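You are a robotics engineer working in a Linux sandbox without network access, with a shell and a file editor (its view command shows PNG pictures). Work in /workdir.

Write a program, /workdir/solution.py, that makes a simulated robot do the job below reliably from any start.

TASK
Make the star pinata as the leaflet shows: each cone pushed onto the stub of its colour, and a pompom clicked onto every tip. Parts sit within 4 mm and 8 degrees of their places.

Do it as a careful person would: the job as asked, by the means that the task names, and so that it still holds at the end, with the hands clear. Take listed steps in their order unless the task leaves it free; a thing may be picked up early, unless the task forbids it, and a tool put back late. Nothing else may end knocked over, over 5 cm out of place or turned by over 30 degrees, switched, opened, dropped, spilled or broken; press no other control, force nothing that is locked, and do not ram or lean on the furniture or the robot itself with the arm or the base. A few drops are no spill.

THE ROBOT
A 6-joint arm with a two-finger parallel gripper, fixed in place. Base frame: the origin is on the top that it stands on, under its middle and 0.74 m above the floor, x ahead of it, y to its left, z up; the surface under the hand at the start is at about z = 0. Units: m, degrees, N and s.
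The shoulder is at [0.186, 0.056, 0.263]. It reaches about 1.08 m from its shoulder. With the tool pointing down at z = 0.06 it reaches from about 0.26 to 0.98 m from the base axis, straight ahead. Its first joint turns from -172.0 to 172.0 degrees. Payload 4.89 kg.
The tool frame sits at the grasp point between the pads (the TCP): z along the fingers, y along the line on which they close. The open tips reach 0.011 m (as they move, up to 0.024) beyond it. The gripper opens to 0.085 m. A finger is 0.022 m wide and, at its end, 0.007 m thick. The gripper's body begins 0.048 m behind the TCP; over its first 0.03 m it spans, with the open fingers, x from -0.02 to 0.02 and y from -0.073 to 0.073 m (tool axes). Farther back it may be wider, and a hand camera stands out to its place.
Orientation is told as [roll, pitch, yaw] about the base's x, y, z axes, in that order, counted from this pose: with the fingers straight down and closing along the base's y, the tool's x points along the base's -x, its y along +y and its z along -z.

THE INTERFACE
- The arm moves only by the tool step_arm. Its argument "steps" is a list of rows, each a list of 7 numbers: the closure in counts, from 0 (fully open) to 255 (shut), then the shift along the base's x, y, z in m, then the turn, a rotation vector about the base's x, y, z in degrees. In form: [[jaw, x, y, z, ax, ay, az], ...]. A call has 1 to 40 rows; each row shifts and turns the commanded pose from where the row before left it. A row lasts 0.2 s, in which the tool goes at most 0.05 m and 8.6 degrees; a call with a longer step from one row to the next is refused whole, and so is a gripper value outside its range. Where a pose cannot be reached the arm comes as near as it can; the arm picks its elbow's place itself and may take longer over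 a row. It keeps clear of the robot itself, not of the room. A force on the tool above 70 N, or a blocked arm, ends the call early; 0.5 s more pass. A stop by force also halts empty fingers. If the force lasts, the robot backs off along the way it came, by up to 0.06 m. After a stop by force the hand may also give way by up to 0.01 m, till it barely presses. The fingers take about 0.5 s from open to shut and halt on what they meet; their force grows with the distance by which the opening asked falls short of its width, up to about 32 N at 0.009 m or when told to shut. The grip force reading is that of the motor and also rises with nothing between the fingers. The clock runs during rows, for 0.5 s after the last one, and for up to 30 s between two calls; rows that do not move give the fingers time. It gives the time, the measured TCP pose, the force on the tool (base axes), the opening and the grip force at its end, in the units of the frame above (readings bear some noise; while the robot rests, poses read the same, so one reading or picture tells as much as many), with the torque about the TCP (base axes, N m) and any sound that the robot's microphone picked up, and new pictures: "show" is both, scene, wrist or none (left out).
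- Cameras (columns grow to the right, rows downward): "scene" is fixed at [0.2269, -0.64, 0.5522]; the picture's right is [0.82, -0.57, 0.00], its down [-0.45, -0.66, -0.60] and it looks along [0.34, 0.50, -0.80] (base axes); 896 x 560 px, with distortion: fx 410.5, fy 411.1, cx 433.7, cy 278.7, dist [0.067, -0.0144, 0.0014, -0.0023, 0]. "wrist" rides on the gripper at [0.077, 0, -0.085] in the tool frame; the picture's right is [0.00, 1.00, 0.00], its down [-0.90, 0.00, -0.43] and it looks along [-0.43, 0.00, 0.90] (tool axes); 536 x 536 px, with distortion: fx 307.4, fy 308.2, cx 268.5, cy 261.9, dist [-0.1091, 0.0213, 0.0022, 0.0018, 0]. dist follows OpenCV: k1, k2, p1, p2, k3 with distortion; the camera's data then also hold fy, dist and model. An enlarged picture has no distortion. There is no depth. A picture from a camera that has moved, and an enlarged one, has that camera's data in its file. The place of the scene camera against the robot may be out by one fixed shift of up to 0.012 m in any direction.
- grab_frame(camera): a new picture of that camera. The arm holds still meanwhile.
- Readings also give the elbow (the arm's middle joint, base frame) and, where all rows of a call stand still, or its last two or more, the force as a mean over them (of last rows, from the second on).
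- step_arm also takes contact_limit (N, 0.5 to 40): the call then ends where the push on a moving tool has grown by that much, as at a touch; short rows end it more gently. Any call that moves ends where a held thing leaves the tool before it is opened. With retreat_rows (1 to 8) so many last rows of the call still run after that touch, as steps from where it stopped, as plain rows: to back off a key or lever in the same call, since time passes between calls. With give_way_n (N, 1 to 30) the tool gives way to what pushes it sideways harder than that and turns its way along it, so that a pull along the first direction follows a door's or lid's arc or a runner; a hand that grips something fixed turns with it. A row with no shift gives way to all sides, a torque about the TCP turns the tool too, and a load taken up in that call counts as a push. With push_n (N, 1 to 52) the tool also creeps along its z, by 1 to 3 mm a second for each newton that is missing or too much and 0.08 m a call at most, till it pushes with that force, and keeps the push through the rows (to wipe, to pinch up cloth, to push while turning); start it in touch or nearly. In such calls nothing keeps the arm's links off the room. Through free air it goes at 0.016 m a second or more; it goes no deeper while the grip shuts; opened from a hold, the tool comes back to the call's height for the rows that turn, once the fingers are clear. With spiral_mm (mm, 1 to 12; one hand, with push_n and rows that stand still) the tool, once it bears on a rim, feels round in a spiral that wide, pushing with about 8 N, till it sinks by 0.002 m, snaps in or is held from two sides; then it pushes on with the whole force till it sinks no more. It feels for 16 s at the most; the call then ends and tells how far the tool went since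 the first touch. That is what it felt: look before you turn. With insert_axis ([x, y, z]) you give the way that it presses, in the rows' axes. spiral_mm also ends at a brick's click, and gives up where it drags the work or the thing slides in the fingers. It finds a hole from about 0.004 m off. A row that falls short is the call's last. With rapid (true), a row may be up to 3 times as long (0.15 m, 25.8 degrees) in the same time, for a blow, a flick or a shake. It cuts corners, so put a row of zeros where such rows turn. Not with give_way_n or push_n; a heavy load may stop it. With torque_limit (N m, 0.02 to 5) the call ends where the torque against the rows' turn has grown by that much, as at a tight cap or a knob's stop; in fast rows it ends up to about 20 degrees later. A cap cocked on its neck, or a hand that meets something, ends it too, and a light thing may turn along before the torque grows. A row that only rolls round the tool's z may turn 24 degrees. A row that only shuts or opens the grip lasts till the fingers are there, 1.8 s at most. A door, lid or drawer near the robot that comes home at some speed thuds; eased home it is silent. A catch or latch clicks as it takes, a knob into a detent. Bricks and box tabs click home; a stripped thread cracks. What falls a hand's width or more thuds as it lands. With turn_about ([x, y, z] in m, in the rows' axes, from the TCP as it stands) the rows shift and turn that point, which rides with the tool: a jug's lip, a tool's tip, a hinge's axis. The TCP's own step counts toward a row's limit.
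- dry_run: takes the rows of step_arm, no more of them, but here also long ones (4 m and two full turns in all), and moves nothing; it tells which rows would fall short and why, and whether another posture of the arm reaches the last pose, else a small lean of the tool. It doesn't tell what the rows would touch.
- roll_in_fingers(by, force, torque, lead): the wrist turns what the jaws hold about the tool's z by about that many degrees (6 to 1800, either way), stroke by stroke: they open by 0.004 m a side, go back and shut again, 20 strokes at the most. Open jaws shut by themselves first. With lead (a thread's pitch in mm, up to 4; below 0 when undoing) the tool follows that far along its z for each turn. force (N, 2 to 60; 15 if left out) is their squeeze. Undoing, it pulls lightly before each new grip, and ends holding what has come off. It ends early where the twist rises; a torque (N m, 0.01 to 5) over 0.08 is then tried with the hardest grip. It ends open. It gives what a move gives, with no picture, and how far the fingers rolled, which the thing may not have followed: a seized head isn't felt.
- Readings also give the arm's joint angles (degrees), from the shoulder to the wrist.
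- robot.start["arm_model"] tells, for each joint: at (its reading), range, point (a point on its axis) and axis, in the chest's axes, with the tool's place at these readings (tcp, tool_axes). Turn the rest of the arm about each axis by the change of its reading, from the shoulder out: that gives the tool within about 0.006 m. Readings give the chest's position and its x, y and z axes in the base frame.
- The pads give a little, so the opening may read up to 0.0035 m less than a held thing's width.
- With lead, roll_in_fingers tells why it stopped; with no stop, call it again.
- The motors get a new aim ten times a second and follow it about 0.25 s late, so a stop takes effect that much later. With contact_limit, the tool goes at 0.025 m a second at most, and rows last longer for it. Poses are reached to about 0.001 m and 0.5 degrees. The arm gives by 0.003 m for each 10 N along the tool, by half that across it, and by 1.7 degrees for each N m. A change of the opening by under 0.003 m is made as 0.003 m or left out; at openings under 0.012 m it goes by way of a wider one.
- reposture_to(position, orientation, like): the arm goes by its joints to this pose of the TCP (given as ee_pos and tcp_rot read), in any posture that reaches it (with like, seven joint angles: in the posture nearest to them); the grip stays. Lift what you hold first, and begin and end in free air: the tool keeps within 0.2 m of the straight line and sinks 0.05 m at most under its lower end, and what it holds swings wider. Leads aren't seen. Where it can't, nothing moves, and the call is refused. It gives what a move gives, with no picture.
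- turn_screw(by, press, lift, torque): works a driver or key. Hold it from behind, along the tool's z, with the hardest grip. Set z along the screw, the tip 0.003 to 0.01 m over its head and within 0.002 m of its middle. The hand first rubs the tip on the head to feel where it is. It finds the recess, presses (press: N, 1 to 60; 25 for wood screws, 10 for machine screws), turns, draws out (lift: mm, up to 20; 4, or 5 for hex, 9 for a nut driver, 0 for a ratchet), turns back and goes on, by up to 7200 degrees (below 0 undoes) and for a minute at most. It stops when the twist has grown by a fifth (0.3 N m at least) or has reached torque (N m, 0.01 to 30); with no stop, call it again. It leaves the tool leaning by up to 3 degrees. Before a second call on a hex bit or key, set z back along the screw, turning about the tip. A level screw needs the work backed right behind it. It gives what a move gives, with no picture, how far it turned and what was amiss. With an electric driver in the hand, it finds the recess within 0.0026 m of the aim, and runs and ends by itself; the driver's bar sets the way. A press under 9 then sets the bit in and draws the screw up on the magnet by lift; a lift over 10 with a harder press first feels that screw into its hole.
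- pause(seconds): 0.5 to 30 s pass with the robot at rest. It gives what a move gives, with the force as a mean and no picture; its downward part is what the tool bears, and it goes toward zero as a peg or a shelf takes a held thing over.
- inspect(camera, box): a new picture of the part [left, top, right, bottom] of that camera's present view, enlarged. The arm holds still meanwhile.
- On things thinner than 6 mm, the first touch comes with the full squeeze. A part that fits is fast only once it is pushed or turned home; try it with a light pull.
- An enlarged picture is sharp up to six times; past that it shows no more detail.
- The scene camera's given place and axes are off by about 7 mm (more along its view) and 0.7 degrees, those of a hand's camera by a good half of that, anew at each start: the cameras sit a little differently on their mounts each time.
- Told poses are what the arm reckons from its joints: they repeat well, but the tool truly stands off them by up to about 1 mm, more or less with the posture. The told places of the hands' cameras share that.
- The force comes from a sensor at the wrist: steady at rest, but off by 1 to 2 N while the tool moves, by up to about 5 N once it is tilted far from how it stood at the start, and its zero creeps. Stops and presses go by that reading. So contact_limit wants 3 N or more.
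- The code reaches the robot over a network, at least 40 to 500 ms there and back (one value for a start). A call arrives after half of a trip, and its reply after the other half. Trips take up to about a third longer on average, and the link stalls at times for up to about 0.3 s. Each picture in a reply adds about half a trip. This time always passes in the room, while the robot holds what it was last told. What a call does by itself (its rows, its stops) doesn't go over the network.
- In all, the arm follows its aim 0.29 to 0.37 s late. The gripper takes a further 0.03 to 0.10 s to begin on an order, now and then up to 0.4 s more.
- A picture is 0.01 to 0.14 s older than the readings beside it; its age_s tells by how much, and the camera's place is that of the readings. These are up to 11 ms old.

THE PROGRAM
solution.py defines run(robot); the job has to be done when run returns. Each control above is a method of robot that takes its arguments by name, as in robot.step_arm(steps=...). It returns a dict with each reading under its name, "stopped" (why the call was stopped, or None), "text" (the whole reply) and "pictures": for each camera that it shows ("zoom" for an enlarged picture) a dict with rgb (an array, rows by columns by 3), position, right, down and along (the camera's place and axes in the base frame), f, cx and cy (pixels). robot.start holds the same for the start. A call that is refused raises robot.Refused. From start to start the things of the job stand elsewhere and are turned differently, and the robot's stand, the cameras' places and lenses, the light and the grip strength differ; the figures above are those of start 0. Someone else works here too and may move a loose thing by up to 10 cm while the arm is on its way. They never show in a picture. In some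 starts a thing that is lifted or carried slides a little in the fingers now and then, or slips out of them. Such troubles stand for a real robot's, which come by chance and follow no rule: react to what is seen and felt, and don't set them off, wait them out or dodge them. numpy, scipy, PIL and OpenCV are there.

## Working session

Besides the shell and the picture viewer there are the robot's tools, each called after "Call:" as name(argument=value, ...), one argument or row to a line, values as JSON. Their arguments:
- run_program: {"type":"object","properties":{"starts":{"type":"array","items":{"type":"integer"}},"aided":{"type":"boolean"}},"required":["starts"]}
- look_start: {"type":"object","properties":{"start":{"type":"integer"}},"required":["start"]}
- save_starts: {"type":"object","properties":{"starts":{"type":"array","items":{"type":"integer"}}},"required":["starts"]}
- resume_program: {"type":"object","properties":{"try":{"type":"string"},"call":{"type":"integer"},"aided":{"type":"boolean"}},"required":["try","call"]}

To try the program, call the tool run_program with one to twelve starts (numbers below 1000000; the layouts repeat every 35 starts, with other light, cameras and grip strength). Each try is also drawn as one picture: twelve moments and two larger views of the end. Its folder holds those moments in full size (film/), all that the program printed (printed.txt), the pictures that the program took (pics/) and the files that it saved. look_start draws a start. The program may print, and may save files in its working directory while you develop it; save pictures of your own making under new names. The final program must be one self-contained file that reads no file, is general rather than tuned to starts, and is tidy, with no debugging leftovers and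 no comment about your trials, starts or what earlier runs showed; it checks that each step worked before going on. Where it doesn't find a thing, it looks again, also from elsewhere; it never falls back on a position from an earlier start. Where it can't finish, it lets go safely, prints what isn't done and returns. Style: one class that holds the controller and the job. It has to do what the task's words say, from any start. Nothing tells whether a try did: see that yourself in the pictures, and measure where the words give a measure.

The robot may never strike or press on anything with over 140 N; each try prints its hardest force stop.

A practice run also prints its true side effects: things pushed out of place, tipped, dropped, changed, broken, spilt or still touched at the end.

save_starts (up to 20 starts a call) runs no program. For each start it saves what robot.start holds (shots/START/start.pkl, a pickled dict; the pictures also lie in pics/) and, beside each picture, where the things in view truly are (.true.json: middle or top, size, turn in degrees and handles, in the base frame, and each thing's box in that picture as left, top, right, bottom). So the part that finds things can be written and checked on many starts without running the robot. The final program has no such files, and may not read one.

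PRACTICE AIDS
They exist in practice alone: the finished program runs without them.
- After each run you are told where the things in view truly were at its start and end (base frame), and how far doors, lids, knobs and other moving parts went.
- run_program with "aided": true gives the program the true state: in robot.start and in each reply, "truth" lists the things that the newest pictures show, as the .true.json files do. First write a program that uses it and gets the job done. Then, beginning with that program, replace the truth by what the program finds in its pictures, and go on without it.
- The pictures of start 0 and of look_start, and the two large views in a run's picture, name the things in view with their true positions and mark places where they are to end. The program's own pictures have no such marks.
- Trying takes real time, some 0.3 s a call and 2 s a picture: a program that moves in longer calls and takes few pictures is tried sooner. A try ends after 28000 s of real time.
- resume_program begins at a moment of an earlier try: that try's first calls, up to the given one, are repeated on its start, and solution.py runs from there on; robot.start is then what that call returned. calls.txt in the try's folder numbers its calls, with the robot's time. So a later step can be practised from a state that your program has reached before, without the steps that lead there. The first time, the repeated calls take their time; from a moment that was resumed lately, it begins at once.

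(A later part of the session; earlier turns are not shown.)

```bash
cd /workdir && ls && wc -l src/*.py solution.py && cat tmp/k_kick1.txt | tail -40 && ps aux | grep -E "ksim|python" | head
```

```text
__pycache__
build.sh
pics
runs
shots
solution.py
src
src_ctx10a
src_ctx10b
src_ctx11a
src_ctx12a
src_ctx12b
src_ctx13a
src_ctx14a
src_ctx14b
src_ctx14c
src_ctx5
src_ctx7a
src_ctx8a
src_ctx9a
src_ctx9b
start0
tmp
   313 src/a_head.py
   594 src/b_vision.py
   252 src/c_motion.py
   224 src/d_plan.py
   233 src/e_look.py
   481 src/f_job.py
    48 src/x_exp.py
     4 src/y_exp.py
   130 src/z_debug.py
  2097 solution.py
  4376 total
0 1 OK  cpu 80 slow 30 t 657 ["(0, 'DOWN', 'cone', None)", "(0, 'SHIFT', 102, -10)", "(0, 'kick', -21, 96)", "(0, 'SHIFT', 82, -10)", "(10, 'kick', 79, 38)", "(14, 'DOWN', 'pompom', 'orange')"] 7
1 1 OK  cpu 31 slow 5 t 810 ["(0, 'DOWN', 'cone', None)", "(0, 'SHIFT', 171, 10)", "(0, 'DOWN', 'pompom', None)", "(4, 'drop', 'cone', 'lyi', 139)", "(4, 'DOWN', 'cone', None)", "(4, 'drop', 'cone', 'lyi', 205)", "(4, 'DOWN', 'pompom', None)", "(4, 'DOWN', 'cone', 'yellow')", "(11, 'kick', 74, -9)", "(11, 'TURN', 0, 30)"] 11
2 1 OK  cpu 15 slow 1 t 603 ["(0, 'DOWN', 'cone', None)", "(0, 'SHIFT', 28, -10)", "(10, 'kick', -73, -36)", "(12, 'kick', 3, 41)", "(14, 'TURN', 0, 40)"] 5
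3 1 OK  cpu 27 slow 2 t 737 ["(0, 'DOWN', 'cone', None)", "(0, 'SHIFT', 100, -10)", "(6, 'drop', 'rosette', 'upr', 117)", "(6, 'SHIFT', 28, 10)", "(6, 'SHIFT', 0, -10)", "(6, 'drop', 'rosette', 'upr', 170)", "(14, 'kick', 82, -4)"] 9
4 1 OK  cpu 52 slow 20 t 676 ["(0, 'DOWN', 'cone', None)", "(0, 'DOWN', 'pompom', None)", "(0, 'SHIFT', 45, 0)", "(3, 'drop', 'cone', 'lyi', 163)", "(5, 'DOWN', 'cone', 'orange')"] 5
5 1 OK  cpu 25 slow 0 t 667 ["(0, 'DOWN', 'cone', None)", "(0, 'DOWN', 'pompom', None)", "(11, 'DOWN', 'pompom', None)", "(12, 'DOWN', 'pompom', None)"] 4
6 1 OK  cpu 39 slow 17 t 751 ["(0, 'DOWN', 'pompom', None)", "(0, 'SHIFT', 63, -20)", "(0, 'DOWN', 'cone', None)", "(0, 'drop', 'cone', 'lyi', 163)", "(2, 'DOWN', 'cone', None)", "(2, 'DOWN', 'cone', 'green')", "(8, 'kick', -55, 9)", "(13, 'TURN', 0, 20)", "(14, 'TURN', 0, -30)"] 9
7 1 OK  cpu 142 slow 43 t 972 ["(0, 'SHIFT', 120, 0)", "(0, 'DOWN', 'cone', None)", "(0, 'DOWN', 'pompom', None)", "(0, 'SHIFT', 113, -10)", "(0, 'SHIFT', 146, -10)", "(0, 'kick', -8, -36)", "(8, 'drop', 'pompom', 'lyi', 71)", "(12, 'TURN', 30, 0)", "(13, 'SB', 'no pompom can be reached', ['make', 'advance', 'fetch'])", "(13, 'DOWN', 'pompom', None)", "(13, 'drop', 'pompom', 'lyi', 151)"] 20
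8 1 OK  cpu 21 slow 0 t 759 ["(0, 'SHIFT', 72, 10)", "(0, 'DOWN', 'cone', None)", "(1, 'drop', 'cone', 'lyi', 94)", "(1, 'SHIFT', 20, 0)", "(1, 'DOWN', 'cone', None)", "(5, 'drop', 'cone', 'lyi', 322)", "(5, 'DOWN', 'cone', 'yellow')", "(14, 'DOWN', 'pompom', 'blue')"] 8
9 1 OK  cpu 13 slow 0 t 567 ["(10, 'DOWN', 'pompom', None)", "(14, 'kick', 14, -75)"] 2
10 1 OK  cpu 80 slow 15 t 834 ["(0, 'SHIFT', 63, 10)", "(0, 'DOWN', 'cone', None)", "(0, 'SHIFT', 144, -20)", "(10, 'drop', 'pompom', 'lyi', 251)", "(12, 'TURN', 90, 0)", "(13, 'drop', 'pompom', 'inv', 195)", "(13, 'SB', 'no pompom can be reached', ['make', 'advance', 'fetch'])", "(13, 'kick', 59, -29)", "(13, 'TURN', 60, 0)", "(14, 'SB', 'no pompom can be reached', ['make', 'advance', 'fetch'])", "(14, 'DOWN', 'pompom', None)"] 14
11 1 OK  cpu 54 slow 13 t 778 ["(0, 'SHIFT', 72, 10)", "(0, 'DOWN', 'pompom', None)", "(3, 'drop', 'cone', 'lyi', 222)", "(5, 'DOWN', 'cone', None)", "(5, 'DOWN', 'cone', 'orange')", "(12, 'DOWN', 'pompom', None)", "(12, 'drop', 'pompom', 'inv', 188)", "(12, 'kick', -11, -54)", "(12, 'DOWN', 'pompom', 'yellow')", "(13, 'kick', -73, -26)", "(14, 'TURN', 0, -30)"] 11
12 1 OK  cpu 37 slow 8 t 795 ["(0, 'SHIFT', 122, 10)", "(1, 'kick', -35, 0)", "(1, 'DOWN', 'cone', None)", "(1, 'DOWN', 'pompom', None)", "(2, 'kick', 85, -18)", "(2, 'SHIFT', 63, -20)", "(7, 'drop', 'cone', 'lyi', 172)", "(7, 'DOWN', 'cone', None)", "(8, 'drop', 'pompom', 'inv', 78)", "(12, 'TURN', 30, 0)", "(14, 'DOWN', 'pompom', 'orange')"] 11
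13 1 OK  cpu 133 slow 68 t 691 ["(0, 'SHIFT', 40, 20)", "(0, 'DOWN', 'cone', None)", "(2, 'kick', -79, 5)", "(2, 'SHIFT', 40, 0)", "(3, 'SWING', np.float64(7.0))"] 7
14 1 OK  cpu 173 slow 37 t 1017 ["(0, 'SHIFT', 0, -10)", "(0, 'DOWN', 'cone', None)", "(4, 'drop', 'cone', 'lyi', 162)", "(4, 'DOWN', 'cone', None)", "(6, 'drop', 'rosette', 'upr', 100)", "(6, 'SHIFT', 45, 10)", "(6, 'DOWN', 'cone', None)", "(6, 'DOWN', 'rosette', None)", "(6, 'SHIFT', 45, -10)", "(6, 'drop', 'rosette', 'upr', 138)", "(7, 'drop', 'cone', 'lyi', 135)"] 26
15 1 OK  cpu 308 slow 117 t 995 ["(0, 'SHIFT', 45, 10)", "(0, 'DOWN', 'cone', None)", "(0, 'DOWN', 'pompom', None)", "(0, 'SHIFT', 89, 20)", "(0, 'kick', -26, -27)", "(0, 'SHIFT', 40, 10)", "(7, 'kick', -25, -16)", "(7, 'SHIFT', 0, 10)", "(9, 'drop', 'pompom', 'lyi', 305)", "(12, 'drop', 'pompom', 'lyi', 186)", "(12, 'DOWN', 'pompom', None)"] 20
16 1 OK  cpu 87 slow 69 t 724 ["(0, 'SHIFT', 40, 30)", "(0, 'DOWN', 'cone', None)", "(6, 'kick', 46, -15)", "(9, 'drop', 'pompom', 'lyi', 111)", "(11, 'SB', 'no pompom can be reached', ['make', 'advance', 'fetch'])", "(11, 'DOWN', 'pompom', None)", "(11, 'kick', -84, 41)", "(11, 'TURN', 0, -50)", "(14, 'kick', 36, -59)", "(14, 'drop', 'pompom', 'lyi', 131)", "(14, 'SB', 'no pompom can be reached', ['make', 'advance', 'fetch'])"] 13
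17 1 OK  cpu 96 slow 83 t 652 ["(0, 'DOWN', 'pompom', None)", "(0, 'SHIFT', 108, -10)", "(5, 'kick', 74, -53)", "(10, 'kick', 74, 31)", "(10, 'kick', 42, -6)", "(10, 'DOWN', 'pompom', None)", "(11, 'TURN', 0, 20)"] 7
18 1 OK  cpu 14 slow 0 t 657 ["(0, 'SHIFT', 89, 0)", "(2, 'kick', 69, -33)", "(12, 'kick', -36, -32)", "(13, 'drop', 'pompom', 'lyi', 199)", "(13, 'DOWN', 'pompom', 'orange')", "(14, 'TURN', 0, -20)"] 6
19 1 OK  cpu 108 slow 37 t 867 ["(0, 'DOWN', 'cone', None)", "(0, 'SHIFT', 20, -10)", "(1, 'drop', 'cone', 'lyi', 98)", "(1, 'SHIFT', 40, 20)", "(1, 'DOWN', 'cone', None)", "(1, 'SHIFT', 20, -20)", "(6, 'kick', 59, -10)", "(6, 'SHIFT', 20, 20)", "(6, 'DOWN', 'pompom', None)", "(6, 'SHIFT', 40, 30)", "(6, 'drop', 'rosette', 'upr', 106)"] 18
20 1 OK  cpu 41 slow 13 t 840 ["(0, 'SHIFT', 72, -10)", "(0, 'kick', -26, -39)", "(0, 'SHIFT', 45, 0)", "(0, 'DOWN', 'pompom', None)", "(1, 'drop', 'cone', 'lyi', 203)", "(2, 'DOWN', 'cone', 'green')", "(10, 'kick', -30, 25)", "(10, 'DOWN', 'pompom', None)", "(12, 'drop', 'pompom', 'lyi', 195)", "(14, 'DOWN', 'pompom', 'orange')", "(14, 'drop', 'pompom', 'inv', 186)"] 13
21 1 OK  cpu 63 slow 5 t 858 ["(0, 'SHIFT', 63, 0)", "(0, 'DOWN', 'cone', None)", "(0, 'DOWN', 'pompom', None)", "(0, 'SHIFT', 108, 20)", "(1, 'drop', 'cone', 'lyi', 110)", "(1, 'DOWN', 'cone', None)", "(3, 'kick', -69, 0)", "(3, 'SHIFT', 60, -10)", "(3, 'DOWN', 'rosette', None)", "(3, 'drop', 'cone', 'lyi', 177)", "(3, 'DOWN', 'cone', None)"] 17
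22 1 OK  cpu 19 slow 1 t 687 ["(0, 'DOWN', 'cone', None)", "(0, 'SHIFT', 89, 20)", "(2, 'drop', 'cone', 'lyi', 190)", "(2, 'DOWN', 'cone', 'purple')", "(9, 'drop', 'pompom', 'lyi', 141)", "(10, 'kick', 83, -10)", "(14, 'kick', 59, -30)"] 7
23 1 OK  cpu 20 slow 2 t 935 ["(0, 'SHIFT', 141, 0)", "(0, 'kick', 76, -40)", "(0, 'DOWN', 'rosette', None)", "(0, 'DOWN', 'pompom', None)", "(0, 'SHIFT', 80, 0)", "(6, 'drop', 'rosette', 'upr', 163)", "(6, 'DOWN', 'cone', None)", "(10, 'DOWN', 'pompom', None)", "(10, 'drop', 'pompom', 'lyi', 160)", "(11, 'kick', 73, 38)", "(13, 'DOWN', 'pompom', None)"] 16
24 1 OK  cpu 141 slow 41 t 911 ["(0, 'SHIFT', 89, 30)", "(0, 'DOWN', 'cone', None)", "(0, 'SHIFT', 85, 0)", "(6, 'drop', 'rosette', 'upr', 124)", "(6, 'SHIFT', 57, -10)", "(6, 'DOWN', 'cone', None)", "(6, 'DOWN', 'rosette', None)", "(6, 'SHIFT', 72, 10)", "(13, 'DOWN', 'pompom', 'yellow')", "(13, 'SB', 'there is no spot to set the pompom down', ['fetch', 'set_down', 'set_down'])", "(13, 'SB', 'there is no room for the hand', ['advance', 'fit', 'best_way'])"] 24
25 1 OK  cpu 68 slow 22 t 842 ["(0, 'SHIFT', 63, 0)", "(0, 'DOWN', 'cone', None)", "(0, 'SHIFT', 60, 20)", "(5, 'drop', 'cone', 'lyi', 160)", "(5, 'DOWN', 'cone', 'orange')", "(6, 'kick', -53, 29)", "(6, 'DOWN', 'pompom', None)", "(6, 'SHIFT', 28, 20)", "(11, 'drop', 'pompom', 'lyi', 165)", "(12, 'kick', 39, -10)", "(13, 'kick', -41, -17)"] 14
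26 1 OK  cpu 84 slow 2 t 875 ["(0, 'kick', 87, 38)", "(0, 'DOWN', 'cone', None)", "(0, 'DOWN', 'pompom', None)", "(0, 'SHIFT', 72, 20)", "(0, 'SHIFT', 45, 10)", "(2, 'DOWN', 'cone', None)", "(9, 'kick', 77, -3)", "(9, 'DOWN', 'pompom', None)", "(11, 'TURN', 30, 0)", "(11, 'DOWN', 'pompom', None)", "(12, 'kick', -69, 43)"] 17
27 1 OK  cpu 76 slow 5 t 811 ["(0, 'SHIFT', 57, 30)", "(0, 'DOWN', 'cone', None)", "(3, 'drop', 'cone', 'lyi', 170)", "(3, 'DOWN', 'cone', None)", "(13, 'DOWN', 'pompom', None)", "(14, 'drop', 'pompom', 'lyi', 95)", "(14, 'TURN', 90, 0)", "(14, 'SB', 'no pompom can be reached', ['make', 'advance', 'fetch'])", "(14, 'DOWN', 'pompom', None)"] 10
28 1 OK  cpu 126 slow 4 t 853 ["(0, 'SWING', np.float64(7.0))", "(0, 'DOWN', 'pompom', None)", "(0, 'SHIFT', 20, 20)", "(0, 'drop', 'cone', 'lyi', 155)", "(0, 'DOWN', 'cone', None)", "(4, 'kick', 51, 7)", "(4, 'SHIFT', 0, -10)", "(6, 'kick', 2, 70)", "(6, 'SHIFT', 82, 0)", "(7, 'drop', 'cone', 'lyi', 110)", "(7, 'SHIFT', 63, 0)"] 18
agent     7288  0.0  0.0   4320  2672 ?        S    13:00   0:00 grep -E ksim|python
```

```bash
cd /workdir && cat src/e_look.py
```

```text
    # ------------------------------------------------------------------ looking

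    def picture(self, point=None, radius=0.0):
        """A view through the wrist camera, enlarged round a point if one is given."""
        self.rest()
        lens, size = self.lens, self.lens["rgb"].shape[0]
        matrix = np.array([[lens["f"], 0, lens["cx"]], [0, lens["fy"], lens["cy"]], [0, 0, 1]], float)
        distortion = np.array(lens["dist"], float)
        if point is None:
            shot = self.robot.grab_frame(camera="wrist")["pictures"]["wrist"]
            f = 0.92 * lens["f"]
            straight = np.array([[f, 0, lens["cx"]], [0, f, lens["cy"]], [0, 0, 1]], float)
            rgb = cv2.undistort(shot["rgb"], matrix, distortion, None, straight)
            white = np.full((size, size), 255, np.uint8)
            blind = grow(cv2.undistort(white, matrix, distortion, None, straight) < 255, 1)
        else:
            up, right, ahead = (self.axes.T @ (point - self.tcp) - CAMERA_PLACE) @ turn("y", -CAMERA_TILT)
            local = np.array([[right, -up, max(ahead, 0.02)]])
            pixel = cv2.projectPoints(local, np.zeros(3), np.zeros(3), matrix, distortion)[0].ravel()
            half = int(np.clip(radius * lens["f"] / local[0, 2], size / 12 + 1, size / 2 - 1))
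            x, y = (int(value) for value in np.clip(pixel, half, size - half))
            shot = self.robot.inspect(camera="wrist", box=[x - half, y - half, x + half, y + half])["pictures"]["zoom"]
            f, rgb = shot["f"], shot["rgb"]
            blind = np.zeros(rgb.shape[:2], bool)
        view = remounted(Record(rgb=rgb, f=f, centre=np.array([shot["cx"], shot["cy"]]), tool=(self.tcp, self.axes),
                                told=(np.array(shot["position"], float),
                                      np.column_stack([shot["right"], shot["down"], shot["along"]]))), self.mount)
        view.hand = blind | hidden_by_hand(view, self.reading["gripper_width"], 0.004 if point is None else 0.0015)
        view.blind = view.hand | (grow(silhouette(view, self.held_piece()), 0.02 * f) if self.held else False)
        view.table = table_colour(rgb, view.blind, self.table)
        if point is None:
            self.table = view.table
        smooth = cv2.GaussianBlur(rgb.astype(np.float32), (0, 0), 0.7)
        view.masks, view.hue = colour_masks(smooth, view.table)
        view.tone = np.sqrt(smooth)
        return view

    def go_and_look(self, point, distance, bearings=(0,), tilts=(0,), rolls=range(0, 360, 20), unhidden=0.0):
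        """Brings the camera to a distance from a point, seen from one of the bearings and tilts from the vertical.

        The star must not hide what lies within the radius 'unhidden' of the point."""
        b, t, r = (grid.ravel() for grid in np.meshgrid(bearings, tilts, rolls))
        squint = turn("x", 24 if self.held else 0) @ turn("y", CAMERA_TILT - 13)  # past the fingers and their part
        axes = turn("z", b) @ turn("y", t) @ turn("z", r - b) @ squint @ TOOL_DOWN
        tcp = point + distance * direction(b, 90 - t) - axes @ CAMERA_PLACE
        q = joint_angles(tcp, axes)
        gaps = self.clearance(q, self.opening, self.obstacles(), self.load())
        if unhidden:
            star = kit_spheres(self.ball, self.fitted, []) - (*point, 0)
            ahead = np.maximum(direction(b, 90 - t) @ star[:, :3].T, 0)
            gaps[((star[:, :3] ** 2).sum(1) - ahead ** 2 < (star[:, 3] + unhidden) ** 2).any(1)] = -1.0
        if gaps.max() < 0.02:
            return False
        cost = (np.abs(np.nan_to_num(q) - self.joints).sum(1) + 20 * t
                + self.random.normal(0, 15 * self.setbacks, len(q)))
        best = np.argmin(np.where(gaps >= 0.02, cost, np.inf))
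        try:
            self.travel(tcp[best], axes[best])
        except Setback:
            return False
        return True

    def look_down_on(self, point, distance, radius=0.0):
        """Brings the camera over a point, or as nearly over it as the arm can. If the point is that of a thing with
        a radius, it looks past the star where there is a way to."""
        for unhidden in sorted({radius, 0.0}, reverse=True):
            for farther, tilts in ((0.0, (0,)), (0.0, (10, 20, 30)), (0.12, (0, 15, 30, 45))):
                bearings = range(0, 360, 45) if any(tilts) else (0,)
                if self.go_and_look(point, distance + farther, bearings, tilts, unhidden=unhidden):
                    return
        raise Setback("the camera cannot get a view")

    def furniture(self):
        """The pieces that are no part of the kit."""
        plate = piece("plate", None, PLATE_MIDDLE, np.eye(3))
        return [plate] + (plain(leaflet_pieces(self.leaflet)) if self.leaflet else [])

    def surroundings(self):
        """All that may hide a loose part."""
        return self.furniture() + (plain(ball_pieces(self.ball, self.fitted)) if self.ball else [])

    def wanted(self):
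        """The (kind, colour) of each part that is still to be fitted."""
        return [(kind, PART_COLOUR.get(kind, stub)) for step in STEPS for kind, stub in step
                if (kind, stub) not in self.fitted]

    def missing(self):
        """The (kind, colour) of each wanted part whose place is not known."""
        return list((Counter(self.wanted()) - Counter((part.kind, part.colour) for part in self.loose)).elements())

    def inland(self, spots):
        """How far spots lie within the part of the table that things have been seen to stand on."""
        if not self.ground:
            return np.full(len(spots), -np.inf)
        hull = cv2.convexHull(1000 * np.array(self.ground, np.float32))
        return np.array([cv2.pointPolygonTest(hull, 1000 * spot[:2], True) for spot in spots]) / 1000

    def take_stock(self, view):
        """Brings the list of loose parts up to date with a picture."""
        others = self.surroundings()
        hidden = view.blind | np.any([silhouette(view, solid) for solid in others], 0)
        self.loose = [part for part in self.loose if not gone(view, part, hidden)]
        for part in find_parts(view, sorted(set(self.wanted())), others, self.calibrated):
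            if part.posture != "upright" and self.inland([part.spot])[0] < -0.1:
                continue
            part.range = np.linalg.norm(part.base - view.eye)
            same = [old for old in self.loose if np.linalg.norm(old.spot - part.spot)
                    < 0.85 * (RESTING[old.kind][1] + RESTING[part.kind][1])]
            if any(old.kind == "pompom" and old.posture != "upright" and np.linalg.norm(old.spot - part.spot) < 0.01
                   for old in same):
                continue  # how it lies was learnt from closer up
            if not same or part.score - part.range > max(old.score - old.range for old in same) - 0.1:
                self.loose = [old for old in self.loose if not any(old is other for other in same)] + [part]

    def survey(self, enough, distance, start=None):
        """Looks the table over, outward from a point or from the middle of what is known, until enough() says so."""
        grid = np.mgrid[-1:1:distance / 2, -1:1:distance / 2].reshape(2, -1).T + self.random.uniform(0, distance / 2, 2)
        spots = [SHOULDER * (1, 1, 0) + (*spot, 0) for spot in grid
                 if 0.28 < np.linalg.norm(spot) < 0.98 and abs(bearing_of(spot)) < 150]
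        views = []
        while spots and not (views and enough(views)):
            known = np.array([part.base for part in self.loose] + [self.ball.centre if self.ball else self.tcp])
            known[:, 2] = 0.0
            middle = known.mean(0) if start is None else start
            costs = [np.linalg.norm(spot - middle) if not self.ball or max(
                self.inland([spot])[0], -np.linalg.norm(known - spot, axis=1).min()) > -0.4 * distance else np.inf
                for spot in spots]
            if min(costs) == np.inf:
                break
            if self.go_and_look(spots.pop(int(np.argmin(costs))), distance, range(0, 360, 45), (0, 12, 24)):
                view = self.picture()
                view.ball = find_ball(view, self.fitted, self.furniture())
                if view.ball and not (self.ball and np.linalg.norm(view.ball.centre - self.ball.centre) < 0.025):
                    self.ball = view.ball
                self.take_stock(view)
                views.append(view)
        return views

    def look_round(self):
        """Looks for the leaflet without swinging the arm round, as the shoulder might brush it."""
        self.glide(self.tcp + max(0.0, 0.42 - self.tcp[2]) * UP, pace=0.03)
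        views, swivel = [], self.joints[0]
        for pan in (55, 90, 125):
            self.travel(*arm_frames([swivel, -15, 85, 65, pan, 0])[4:])
            views.append(self.picture())
            self.ball = self.ball or find_ball(views[-1], self.fitted, self.furniture())
        return self.ball and find_leaflet(views, self.ball, self.surroundings())

    def swing_leaflet(self, leaflet, twist):
        """Turns the leaflet's near end back, out of the arm's way. It has to be found anew afterwards."""
        edge, axes = top_edge(leaflet)
        self.leaflet, self.opening = leaflet, 0.05
        try:
            self.travel(edge - 0.07 * axes[:, 2], axes)
            self.settle(edge, axes)
            self.set_fingers(0.0)
            goal, self.swung = swung_back(leaflet, self.swung, twist), twist
            self.send(self.rows_through([self.aim, top_edge(goal)], 0.003, 1.0), contact_limit=25.0)
        finally:
            self.leaflet = None
            self.let_go(0.05)
            self.glide(self.aim[0] + 0.1 * UP)

    def free_shoulder(self):
        """Sees to it that the leaflet stands outside the sweep of the shoulder."""
        leaflet = self.look_round()
        if not leaflet or leaflet.share < 0.45:
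            return
        for twist in np.linspace(0, LEAFLET_SWING / 3, 6):
            edge, axes = top_edge(swung_back(leaflet, 0.0, twist))
            if np.linalg.norm(edge + LEAFLET_WIDTH / 2 * axes[:, 0] - SHOULDER) > SHOULDER_SWEEP:
                break
        if twist:
            self.swing_leaflet(leaflet, twist)

    def find_room(self):
        """Finds the ball, the leaflet and the parts."""
        def all_found(views):
            return (len(views) >= 5 and self.ball and not self.missing()
                    and find_leaflet(views, self.ball, self.surroundings()))

        if not self.setbacks and not self.calibrated:
            self.free_shoulder()
        self.opening = FULL_OPENING
        views = self.survey(all_found, 0.62)
        leaflet = self.ball and find_leaflet(views[:8], self.ball, self.surroundings())
        for side in (-50, 50) if leaflet else ():
            if self.go_and_look(leaflet.foot + turn("z", leaflet.bearing) @ (0, 0.07, 0.13), 0.5,
                                leaflet.bearing - 90 + np.array([0.4, 0.7, 1, 1.5]) * side, (25, 35, 45)):
                views.append(self.picture())
        leaflet = leaflet and find_leaflet(views[-2:], self.ball, self.surroundings())
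        if not leaflet or leaflet.share < 0.35 - 0.05 * self.setbacks:
            raise Setback("the ball or the leaflet is not to be seen")
        self.leaflet = leaflet
        self.loose = [part for part in self.loose if leaflet_distance(leaflet, part.base) > 0.005]
        corners = self.leaflet.foot + [(-0.2, 0, 0), (0.2, 0, 0), (0, 0.15, 0)] @ turn("z", self.leaflet.bearing).T
        self.ground += [point[:2] for point in (*corners, *(self.ball.centre + 0.053 * direction(range(0, 360, 30))))]
        for part in sorted(self.loose, key=lambda part: np.linalg.norm(part.base - self.ball.centre)):
            if part.posture == "upright" and self.inland([part.spot])[0] > -0.25:
                self.ground += [part.spot + step[:2] for step in 0.02 * direction(range(0, 360, 90))]

    def calibrate(self):
        """Learns from pictures of the ball how the camera sits on its mount."""
        self.look_at_ball()
        views, facing = [], bearing_of(self.ball.centre - SHOULDER)
        for distance, bearing, tilt, roll, aside in MOUNT_VIEWS:
            spread = np.array([0, 20, -20, 40, -40])
            if self.go_and_look(self.ball.centre + aside * direction(facing + roll + 90), distance,
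                                facing + bearing + spread, (tilt, tilt + 8), facing + roll + spread):
                views.append(self.picture(self.ball.centre, 0.1))
        if len(views) < 5:
            raise Setback("the ball cannot be seen from enough sides")
        mount, ball, _ = fit_mount(views, self.ball, self.furniture())
        if min(refit_ball([remounted(view, mount)], ball, self.fitted, [], (0.003, 0.0015))[1] for view in views) < 0.5:
            raise Setback("the pictures of the ball disagree")
        self.mount, self.ball, self.calibrated = mount, ball, True

    def look_at_ball(self):
        """Measures the ball from above, and the loose parts round it."""
        for _ in range(3):
            self.look_down_on(self.ball.centre, 0.62 if not self.steps_left() else 0.52 if self.fitted else 0.44)
            view, former = self.picture(), self.ball
            self.ball = find_ball(view, self.fitted, self.furniture()) or former
            if self.ball is former:
                self.survey(lambda views: views[-1].ball, 0.5, former.centre)
            elif np.linalg.norm(self.ball.centre - former.centre) < 0.04:
                close = self.picture(self.ball.centre, 0.19 if self.fitted else 0.1)
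                self.ball, _ = refit_ball([close], self.ball, self.fitted, self.furniture(), (0.004, 0.002, 0.0015))
                self.take_stock(view)
                return close
        raise Setback("the ball is not to be seen")
```

```bash
cd /workdir && cat src/f_job.py
```

```text
    # ------------------------------------------------------------------ handling

    def held_piece(self):
        tcp, axes = self.tcp, self.axes
        return piece(self.held.kind, self.held.colour, tcp + axes @ self.held.base,
                     frame_along(axes @ self.held.axis, SLANT))

    def look_again(self, part):
        """A loose part as fresh pictures from above show it."""
        length, radius, _ = RESTING[part.kind]
        self.look_down_on(part.base + 0.35 * length * part.axis, 0.36, radius)
        self.take_stock(self.picture())
        for other in self.loose:
            if (other.kind, other.colour) == (part.kind, part.colour) and np.linalg.norm(other.spot - part.spot) < 0.03:
                if other.kind == "pompom":
                    vars(other).update(vars(examine(self.picture(other.base, 0.03), other, self.surroundings())))
                return other
        self.lost = part.base
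        raise Setback(f"the {part.kind} is not where it was")

    def pick(self, part, held, stub=None):
        """Takes a loose part off the table, for a stub or only to move it."""
        grip, (length, radius, _) = GRIPS[part.kind], RESTING[part.kind]
        tcp, axes = self.best_way(self.ways_to_pick(held, part, self.obstacles(part)))
        self.opening = grip.open
        self.travel(tcp - 0.06 * axes[:, 2], axes)
        view = self.picture(part.base + 0.4 * length * part.axis, max(0.6 * length, radius) + 0.015)
        seen, share = refit([view], part, self.surroundings(), CLOSE_UP)
        others = [other for other in self.loose if other is not part]
        if share < 0.45 or np.linalg.norm(seen.spot - part.spot) > 0.012 or angle_between(seen.axis, part.axis) > 12:
            self.loose, self.lost = others, part.base
            raise Setback(f"the {part.kind} is not where it was")
        twist = turn("z", seen.bearing - part.bearing if part.posture == "lying" else 0.0)
        tcp, axes = seen.base + twist @ (tcp - part.base), twist @ axes
        self.glide(tcp - 0.06 * axes[:, 2], axes)
        zero = self.rest()
        try:
            self.settle(tcp, axes)
            if np.linalg.norm(self.rest() - zero) > 2.5 + 0.5 * self.setbacks:
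                raise Setback("a finger has come down on something")
            self.set_fingers(grip.shut)
            if not self.fingers_hold(part.kind):
                raise Setback(f"the fingers have missed the {part.kind}")
        except Setback:
            self.let_go(grip.open)
            raise
        self.loose = others
        self.held = Record(kind=part.kind, colour=part.colour, lean=held.lean, stub=stub, tries=0,
                           axis=unit(self.axes.T @ seen.axis * (1, 0, 1)),
                           base=self.axes.T @ (seen.base - self.tcp) * (1, 0, 1))
        self.glide(self.aim[0] + 0.02 * UP)

    def let_go(self, opening):
        """Opens the fingers and draws them back."""
        self.held = None
        self.set_fingers(opening)
        self.glide(self.aim[0] - 0.04 * self.aim[1][:, 2], pace=0.008)

    def measure_held(self):
        """Sees how the part lies in the fingers."""
        held, (length, radius, _) = self.held, RESTING[self.held.kind]
        solid = self.held_piece()
        view = self.picture(solid.origin + 0.5 * length * solid.axes[:, 2], max(0.35 * length, radius) + 0.008)
        view.blind = view.hand
        if held.kind == "pompom":
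            solid, clearness = centre_pompom(view, solid, 0.005)
            seen = clearness > 0.13
        else:
            known, pivot = solid, solid.origin + min(0.014, length / 2) * solid.axes[:, 2]
            solid, share = fit_piece([view], known, pivot, [], (0.003, 0.0005, 6.0 if held.kind == "cone" else 0.3),
                                     (0.005, 0.0025, 0.0012))
            if held.kind == "cone" and share < 0.8:  # before a ground of its own colour, only trim what is known
                solid, _ = fit_piece([view], known, pivot, [], (0.001, 0.0005, 0.5), (0.0015, 0.0012))
            elif held.kind == "rosette" and share < 0.62:  # it may have slid up between the fingers
                solid, share = fit_piece([view], known, pivot, [], (0.004, 0.005, 0.3), (0.007, 0.005, 0.0025, 0.0012))
            seen = share > 0.35
        if not seen:
            held.tries = HELD_TRIES
            raise Setback(f"the {held.kind} does not lie in the fingers as it should")
        held.base, held.axis = self.axes.T @ (solid.origin - self.tcp), self.axes.T @ solid.axes[:, 2]

    def free_spots(self, near, room):
        """Points of the table that have room round them, the nearest to a point first."""
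        spots = near * (1, 1, 0) + np.pad(np.mgrid[-0.3:0.31:0.02, -0.3:0.31:0.02].reshape(2, -1).T, ((0, 0), (0, 1)))
        spots = spots[(self.inland(spots) > room - 0.008) & (leaflet_distance(self.leaflet, spots) > room)]
        return spots[np.argsort(np.linalg.norm(spots - near * (1, 1, 0), axis=1))]

    def resting_place(self, held, suits):
        """The held part as it would rest on a near spot that suits, clear of the star and easy to pick from.

        Returns it with the ways to put it there, or None."""
        obstacles, spots = self.obstacles(), self.free_spots(self.tcp, 0.04)[::2]
        star = kit_spheres(self.ball, WHOLE, self.loose)
        gaps = (np.linalg.norm(spots[:, None, :2] - star[:, :2], axis=-1) - star[:, 3]).min(1)
        strain = np.maximum(np.abs(np.linalg.norm((spots - SHOULDER)[:, :2], axis=1) - 0.57) - 0.2, 0)
        costs = np.linalg.norm(spots - self.tcp, axis=1) + 2 * strain - 3 * np.minimum(gaps, 0.09)
        upright = abs(held.lean) < STEEPEST_LEAN
        poses, room = ([("upright", 0)], ROOMY) if upright else ([("lying", b) for b in range(0, 360, 60)], 0.008)
        for part in (resting(held.kind, self.held.colour, spot, *pose)
                     for spot in spots[gaps > 0.04][np.argsort(costs[gaps > 0.04])] for pose in poses):
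            ways = self.ways_to_pick(held, part, obstacles)
            if (ways.gaps.max() > 0.008 and suits(part) and most_room(
                    self.ways_to_pick(grip, part, star) for grip in grips_for(held.kind)[:3]) >= room):
                return part, ways
        return None

    def set_down(self, suits=lambda part: True):
        """Puts the held part on the table. If it has slid in the fingers, their tips may touch down before it."""
        held = self.held
        place = self.resting_place(held, suits) or self.resting_place(holding(held.kind, held.lean), suits)
        if not place:
            raise Setback(f"there is no spot to set the {held.kind} down")
        part, ways = place
        tcp, axes = self.best_way(ways)
        self.travel(tcp + 0.03 * UP, axes)
        self.glide(tcp - 0.001 * UP, axes, pace=0.002, contact_limit=4.0)
        self.let_go(GRIPS[held.kind].open)
        part.score, part.range = 0.0, 1.0
        self.loose.append(part)

    def sight_poses(self, tcp, axes, seat):
        """Two places near the pose of fitting from which the camera sees a seat from either side.

        After setbacks they vary, as the seat may have stood before a ground of its own colour."""
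        out, side, bearing = (grid.reshape(-1, 1) for grid in np.meshgrid(
            (0.02, 0.04, 0.06, 0.09), (0.04, 0.06, 0.08, 0.1), np.arange(0, 360, 20)))
        places = tcp + out * seat.axis + side * direction(bearing[:, 0]) @ level_frame(seat.axis).T
        spheres = np.vstack([hand_spheres(self.reading["gripper_width"]), self.load()])
        fine = np.all([in_sight((seat.end - depth * seat.axis - places) @ axes, seat.radius, spheres)
                       for depth in (0.0, 0.015)], 0)
        q = joint_angles(places, np.broadcast_to(axes, (len(places), 3, 3)))
        fine[fine] = self.clearance(q[fine], self.opening, self.obstacles(), self.load()) > 0.008
        places = places[fine]
        lines = places + axes @ CAMERA_PLACE - seat.end
        slant = np.degrees(np.arccos(unit(lines) @ seat.axis))
        single = (np.minimum(slant, 28) - 100 * np.linalg.norm(lines, axis=1)
                  + self.random.normal(0, 2 * min(self.setbacks, 3), len(places)))
        apart = np.degrees(np.arccos(np.clip(unit(lines) @ unit(lines).T, -1, 1)))
        if not len(places) or apart.max() < 15:
            raise Setback("the camera cannot get a view")
        pair = np.argmax(np.where(apart >= 15, np.minimum(apart, 50) + single + single[:, None], -np.inf))
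        return sorted(places[list(divmod(pair, len(places)))], key=lambda place: np.linalg.norm(place - self.tcp))

    def measure_seat(self, stub, tcp, axes):
        """The end and the axis of the stub or pin that the held part goes onto, seen with the hand turned as it
        will be then, so that the camera's errors are the same for both."""
        seat, views = seat_of(self.ball, self.held.kind, stub), []
        for place in self.sight_poses(tcp, axes, seat):
            self.travel(place, axes)
            views.append(self.picture(seat.end - 0.01 * seat.axis, 0.036))
        others = [solid for solid in ball_pieces(self.ball, self.fitted) if solid.colour != stub]
        spread = (0.004, 0.003, 3.0 if self.held.kind == "pompom" else 0.7)
        solid, share = fit_piece(views, seat.piece, seat.end, plain(others), spread, (0.007, 0.004, 0.002, 0.001))
        seat.axis = solid.axes[:, 2]
        seat.end, expected = solid.origin + seat.length * seat.axis, seat.end
        if share < 0.5 or np.linalg.norm(seat.end - expected) > 0.012:
            raise Setback("the ball is not where it was")
        return seat

    def slide(self, seat, line, goal, zero, limit, patience):
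        """Slides the held part to a depth on its seat, along a line through a point, and gives way where it rubs.

        Where the force passes the limit (N) it eases off, as often as its patience lasts, and from then on it
        twists the part to and fro. Returns how deep the part is, and whether it was felt to stop there."""
        base, axes = self.tcp + self.axes @ self.held.base, self.aim[1]
        depth, push, twist, drag = (seat.end - base) @ seat.axis, 0.0, 0.0, []
        onward = -seat.axis * np.sign(goal - depth)
        while (seat.end - goal * seat.axis - base) @ onward > 0 and patience > 0 and "snap" not in self.sounds:
            stride = -0.0004 if push > limit else 0.001 if depth < 0.004 or push > 1 else 0.0018
            twist = -twist or 3.0 * (push > limit and self.held.kind != "pompom")
            turned = turn_by(twist * seat.axis) @ axes
            shift = 0.6 * across(line - base, seat.axis) + stride * onward + (self.aim[1] - turned) @ self.held.base
            if not self.send([np.append(shift, turn_between(self.aim[1], turned))] + 3 * [np.zeros(6)]):
                break
            base, force = self.tcp + self.axes @ self.held.base, np.array(self.reading["wrist_force"]) - zero
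            depth, push, rub = (seat.end - base) @ seat.axis, -force @ onward, across(force, seat.axis)
            line = line + unit(rub) * np.clip(0.0004 * (np.linalg.norm(rub) - 0.5), 0.0, 0.0007)
            if push > limit:
                patience = 0 if goal > depth > seat.depth - 0.002 else patience - 1
            if self.held.kind == "pompom" and -0.0015 < depth < min(goal, 0.006):
                drag.append(push)  # on its pin a pompom runs free; beside it, it shoves the ball along
                patience = 0 if len(drag) >= 5 and np.mean(drag) > 1.1 else patience
        return depth, patience == 0 or "snap" in self.sounds

    def push_on(self, seat, axes, limit):
        """Pushes the held part home, or draws it off again. Returns whether it stays on its seat."""
        pompom, least, offsets = self.held.kind == "pompom", seat.depth - 0.004, [np.zeros(3)]
        goal = seat.depth + (0.005 if pompom else 0.012)  # the part may have slid back in the fingers
        if pompom:
            offsets += list(0.0013 * direction(np.arange(3) * 120 + 60 * self.held.tries) @ level_frame(seat.axis).T)
        for offset in offsets:
            self.settle(seat.end + offset + 0.003 * seat.axis - axes @ self.held.base, axes)
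            zero = self.rest()
            depth, stopped = self.slide(seat, seat.end + offset, goal, zero, limit, 2 if pompom else 7)
            if stopped and depth > least:
                return True
            if self.slide(seat, self.tcp + self.axes @ self.held.base, -0.003, zero, limit, 7)[1]:
                return True
            if not stopped or depth > seat.depth - 0.005:
                break
            least = max(least, depth + 0.006)
        return False

    def fit(self):
        """Puts the held part on the ball. One that leaves the fingers at its seat is on until a picture says no."""
        held, stub = self.held, self.held.stub
        held.tries += 1
        self.measure_held()
        tcp, axes = self.best_way(self.ways_to_fit(held, stub, self.ball, self.obstacles(stub)))
        seat = self.measure_seat(stub, tcp, axes)
        self.measure_held()
        if angle_between(axes @ held.axis, seat.axis) > 5:
            raise Setback(f"the {held.kind} has turned in the fingers")
        before = seat.end + 0.025 * seat.axis - axes @ held.base
        self.travel(before, axes)
        self.sounds, stays = "", False
        try:
            stays = self.push_on(seat, axes, 4.0 if stub == "pink" else 2.2)
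        finally:
            if stays or not self.held:
                self.placed.add((held.kind, stub))
                self.fitted.add((held.kind, stub))
                if held.kind == "pompom":
                    self.clicked = self.clicked | {stub} if "snap" in self.sounds else self.clicked - {stub}
                self.let_go(GRIPS[held.kind].open)
        if not stays:
            self.glide(before, axes)
            raise Setback(f"the {held.kind} does not go on")

    def press_top(self):
        """Presses on the top pompom with the shut fingers until it clicks."""
        tcp, axes = self.best_way(self.ways_to_click("pink", self.ball, self.obstacles("pink")), TIGHT / 2)
        self.opening, self.sounds = 0.0, ""
        self.travel(tcp + 0.03 * UP, axes)
        self.settle(tcp + 0.012 * UP, axes)
        zero = self.rest()
        for _ in range(32):
            self.glide(self.aim[0] - 0.001 * UP)
            if (self.rest() - zero) @ UP > HARDEST_PRESS or "snap" in self.sounds:
                break
        self.glide(tcp + 0.03 * UP, axes)

    def tap(self, stub):
        """Gives a side pompom a short blow along its pin."""
        axis = star_part(self.ball, "pompom", stub).axis
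        tcp, axes = self.best_way(self.ways_to_click(stub, self.ball, self.obstacles(stub)), TIGHT / 2)
        self.opening, self.sounds, start = 0.0, "", tcp + (TAP_SWING - self.overshoot) * axis
        self.travel(start, axes)
        self.settle(start, axes)
        self.send([np.append(way * TAP_STROKE * axis, np.zeros(3)) for way in (-1, 1, 0)], rapid=True)

    def click(self, stub):
        """Clicks home a pompom that sits on its pin."""
        if stub == "pink":
            self.press_top()
        else:
            self.tap(stub)
        if "snap" not in self.sounds:
            self.overshoot = min(self.overshoot + 0.003, 0.022)
            raise Setback("the pompom has not clicked")
        self.clicked.add(stub)

    def shift_ball(self, goal, ways):
        """Takes the ball to a goal: just off the table by its top stub if that is bare, else by pushing a side cone."""
        ball, gripped = self.ball, self.top_is_bare()
        tcp, axes = self.best_way(ways, TIGHT / 2)
        self.opening = opening = self.holds_for(goal)[0]
        self.travel(tcp - 0.06 * axes[:, 2], axes)
        seen, share = refit_ball([self.picture(tcp, 0.07)], ball, self.fitted, [], (0.006, 0.003))
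        if share < 0.4 or np.linalg.norm(seen.centre - ball.centre) > 0.006:
            raise Setback("the ball is not where it was")
        poses = [carried(tcp + gripped * 0.005 * UP, axes, ball, place) for place in places_between(ball, goal)]
        try:
            self.settle(tcp, axes)
            if gripped:
                self.set_fingers(GRIPS["ball"].shut)
            if not ((self.fingers_hold("ball") or not gripped) and self.glide(*poses[0], pace=0.002)
                    and self.send(self.rows_through(poses, 0.006, 6.0 if gripped else 2.0))):
                raise Setback("the ball did not come along")
            self.glide(*carried(tcp, axes, ball, goal), pace=0.0015)
            self.ball = goal
            if not gripped:
                self.glide(self.aim[0] - TIGHT * unit(goal.centre - ball.centre))
        finally:
            self.let_go(opening)

    def move_ball(self, goals, room_at, least):
        """Takes the ball to the best of some goals, or first a part out of its way. Returns whether it did either."""
        def in_the_way(part):
            return self.barring(goal, [part]) or (self.room_to_pick(part, kit_spheres(goal, self.fitted, []))
                                                  < TIGHT <= self.room_to_pick(part, self.obstacles(part)))

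        goal, ways = self.best_place(goals, room_at, least) or (None, None)
        part = goal and next(filter(in_the_way, self.loose), None)
        if part:
            return self.relocate(part, lambda moved: not in_the_way(moved))
        if goal:
            self.shift_ball(goal, ways)
        return bool(goal)

    def make_room(self):
        """Moves or turns the ball if the hand lacks room round it. Returns whether anything was moved.

        As long as the top stub is bare, the ball goes to a place that serves for all the rest, if there is one."""
        room = self.room_ahead(self.ball) if self.top_is_bare() else ROOMY
        if room < 1.5 * TIGHT and self.move_ball(self.other_spots(), self.room_ahead, max(room + 0.003, TIGHT)):
            return True
        return self.room_now(self.ball) < TIGHT and self.move_ball(self.near_places(), self.room_now, TIGHT + 0.002)

    def move_inland(self):
        """Takes the bare ball away from the table's edge, if that is soon done. Returns whether anything was moved."""
        least = self.inland([self.ball.centre])[0] + 0.04
        if self.fitted or least > WELL_INLAND or self.moves_inland == 6:
            return False
        self.moves_inland += 1
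        goals = [goal for goal in self.other_spots() if self.inland([goal.centre])[0] > least]
        return self.move_ball(goals, self.room_ahead, 1.5 * TIGHT)

    def relocate(self, part, suits=lambda part: True):
        """Takes a loose part to a better spot, if the hand can get at it. Returns whether it did."""
        if self.room_to_pick(stood_up(part), self.obstacles(part)) < TIGHT:
            return False
        part = stood_up(self.look_again(part))
        self.pick(part, max(grips_for(part.kind),
                            key=lambda held: most_room([self.ways_to_pick(held, part, self.obstacles(part))])))
        self.set_down(suits)
        return True

    def free(self, part):
        """Takes a part to a better spot, or else moves what bars the way to it. Returns whether anything was moved."""
        def room_beside(ball, _=None):
            return self.room_to_pick(part, kit_spheres(ball, self.fitted, []))

        stood_up(part)
        twist = room_beside(None) < 1.5 * TIGHT and self.swing_for(part)
        if twist:
            self.swing_leaflet(self.leaflet, twist)
            return True
        if self.relocate(part):
            return True
        gaps = np.minimum(self.pick_gaps(part, []), ROOMY) - 0.0001
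        if gaps.max() >= TIGHT:
            others = [other for other in self.loose if other is not part]
            bars = np.array([self.pick_gaps(part, [other]) < gaps for other in others]).reshape(-1, len(gaps))
            way = np.argmin(np.where(gaps >= TIGHT, bars.sum(0) - 100 * gaps, np.inf))
            return any(self.relocate(other, lambda moved: self.pick_gaps(part, [moved])[way] > gaps[way])
                       for other, barred in zip(others, bars) if barred[way])
        goals = self.other_spots() if self.top_is_bare() else self.near_places()
        return room_beside(None) > TIGHT and self.move_ball(goals, room_beside, TIGHT + 0.002)

    def clear_way(self, step):
        """Sees to it that each loose part can be picked when it is due. Returns whether anything was moved."""
        awkward = [part for part in self.loose if 1.5 * TIGHT > self.room_to_pick(
            part, kit_spheres(self.ball, WHOLE if part.kind == "pompom" else ARMS | self.fitted, []))]
        if all(self.room_to_pick(part, self.obstacles(part)) < TIGHT for part in self.due(step)):
            awkward += self.due(step)
        return any(self.free(part) for part in awkward)

    # ------------------------------------------------------------------ the job

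    def check_star(self, view):
        """Strikes off the parts that a picture shows not to be on the ball, and takes back those it shows there.

        A fallen cone may lie under its stub and fill much of its outline, but not to the edges."""
        entries = sorted(self.placed)
        pieces = [part_piece(star_part(self.ball, *entry)) for entry in entries]
        edges = {index: np.isfinite(offsets).mean() for index, _, _, offsets, _ in match_outlines(view, pieces, 0.003)}
        covered = {("rosette", "pink"), ("cone", "pink")} if ("cone", "pink") in self.fitted else set()
        for index, ((kind, stub), solid) in enumerate(zip(entries, pieces)):
            nearer = [other for other in pieces if distance_to(view, other) < distance_to(view, solid)]
            hidden = sum((silhouette(view, other) for other in nearer), view.blind.astype(np.uint8)) > 0
            body = silhouette(view, solid) > 0
            shown = body & ~hidden
            if (kind, stub) not in covered and shown.sum() > 0.3 * body.sum() > 0:
                filled = view.masks[solid.colour][shown].mean()
                if filled < GONE_BELOW[kind] or (kind == "cone" and filled + edges.get(index, 1.0) < 0.9):
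                    self.fitted.discard((kind, stub))
                elif filled + edges.get(index, 0.0) > 1.3:
                    self.fitted.add((kind, stub))

    def stands_proud(self, view, stub):
        """Whether a picture from above shows that a side cone with its pompom has crept out on its stub."""
        pompom, cone = (part_piece(star_part(self.ball, kind, stub)) for kind in ("pompom", "cone"))
        seen, share = fit_piece([view], pompom, pompom.origin, plain([cone]), (0.003, 0.006, 0.1),
                                (0.008, 0.004, 0.002, 0.0015))
        shift, ray = seen.origin - pompom.origin, pompom.origin - view.eye
        return (share > 0.5 and not view.blind[silhouette(view, seen) > 0].any()
                and (shift - ray * shift[2] / ray[2]) @ pompom.axes[:, 2] > 0.0025)

    def reseat(self, view):
        """Taps home a side cone that has crept out on its stub. Returns whether there was one to tap."""
        proud = [stub for stub in STUB_BEARING if self.stands_proud(view, stub)]
        for stub in proud:
            if self.reseated[stub] < 2:
                self.tap(stub)
                self.reseated[stub] += 1
                return True
        if proud:
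            print("Not done: these cones do not sit fully home:", ", ".join(proud))
        return False

    def fetch(self, step):
        """Picks up a part of a step and fits it, or sets it down where it can be gripped the way its stub needs.

        If none seems to be within reach, the one that was seen from farthest off may have been misjudged."""
        choice = self.choose(step)
        part = choice[1] if choice else max(self.due(step), key=lambda part: part.range, default=None)
        choice = part and self.choose(step, self.look_again(part))
        if not choice:
            raise Setback(f"no {step[0][0]} can be reached")
        stub, part, held = choice
        self.pick(part, held, stub)
        if self.ways_to_fit(self.held, stub, self.ball, self.obstacles(stub)).gaps.max() >= TIGHT:
            self.fit()
            return
        grips = [grip for grip in grips_for(part.kind)[:5]
                 if self.ways_to_fit(grip, stub, self.ball, self.obstacles(stub)).gaps.max() > TIGHT]
        self.set_down(lambda moved: not grips or moved.posture == "lying"
                      or most_room(self.ways_to_pick(grip, moved, self.obstacles()) for grip in grips) > 0.008)

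    def advance(self):
        """Does the next thing that is to be done. Returns whether there was any."""
        if not self.leaflet:
            self.find_room()
        if not self.calibrated:
            self.calibrate()
        if self.held and self.held.tries >= HELD_TRIES:
            self.set_down()
        view = self.look_at_ball()
        self.check_star(view)
        if not self.steps_left():
            return self.reseat(view)
        step = self.steps_left()[0]
        if self.held and (self.held.kind, self.held.stub) in set(step) - self.fitted:
            self.fit()
        elif self.held:
            self.set_down()
        elif step[0] in self.fitted:
            if not self.make_room():
                self.click(step[0][1])
        else:
            if self.missing() or self.setbacks > 2:
                self.survey(lambda _: not self.missing(), 0.42, self.lost)
            if not (self.clear_way(step) or self.make_room() or self.move_inland()):
                self.fetch(step)
        return True

    def put_away(self):
        """Leaves what the fingers hold on the table, if need be wherever they can come straight down."""
        with suppress(Setback):
            return self.set_down()
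        for spot in self.free_spots(np.append(np.mean(self.ground, 0), 0.0), 0.06)[::5]:
            ways = self.ways(FINGER_TIPS, spot, UP, [(out, 0, FULL_OPENING) for out in (0.0, 0.1)], self.obstacles())
            if self.held and ways.gaps.max() >= ROOMY:
                tcp, axes = self.best_way(ways)
                with suppress(Setback):
                    self.travel(tcp + 0.1 * UP, axes)
                    self.glide(tcp, pace=0.004, contact_limit=4.0)
                    self.let_go(FULL_OPENING)

    def make(self):
        """Works through the leaflet, trying again after setbacks as long as there is progress."""
        most, rounds, reason = 0, 0, "it took too many tries"
        while self.setbacks < 12 and rounds < 25:
            try:
                if not self.advance():
                    return
            except (Setback, self.robot.Refused) as setback:
                self.setbacks, reason = self.setbacks + 1, setback
            rounds += 1
            if len(self.fitted) + len(self.clicked) > most:
                most, rounds, self.setbacks = len(self.fitted) + len(self.clicked), 0, 0
        with suppress(Setback, self.robot.Refused):
            if self.held:
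                self.put_away()
        undone = [f"{kind} on {stub}" for step in STEPS for kind, stub in step if not self.done(kind, stub)]
        print(f"Not finished, as {reason}. Not done: {', '.join(undone) or 'the last check'}.")


def run(robot):
    Pinata(robot).make()
```

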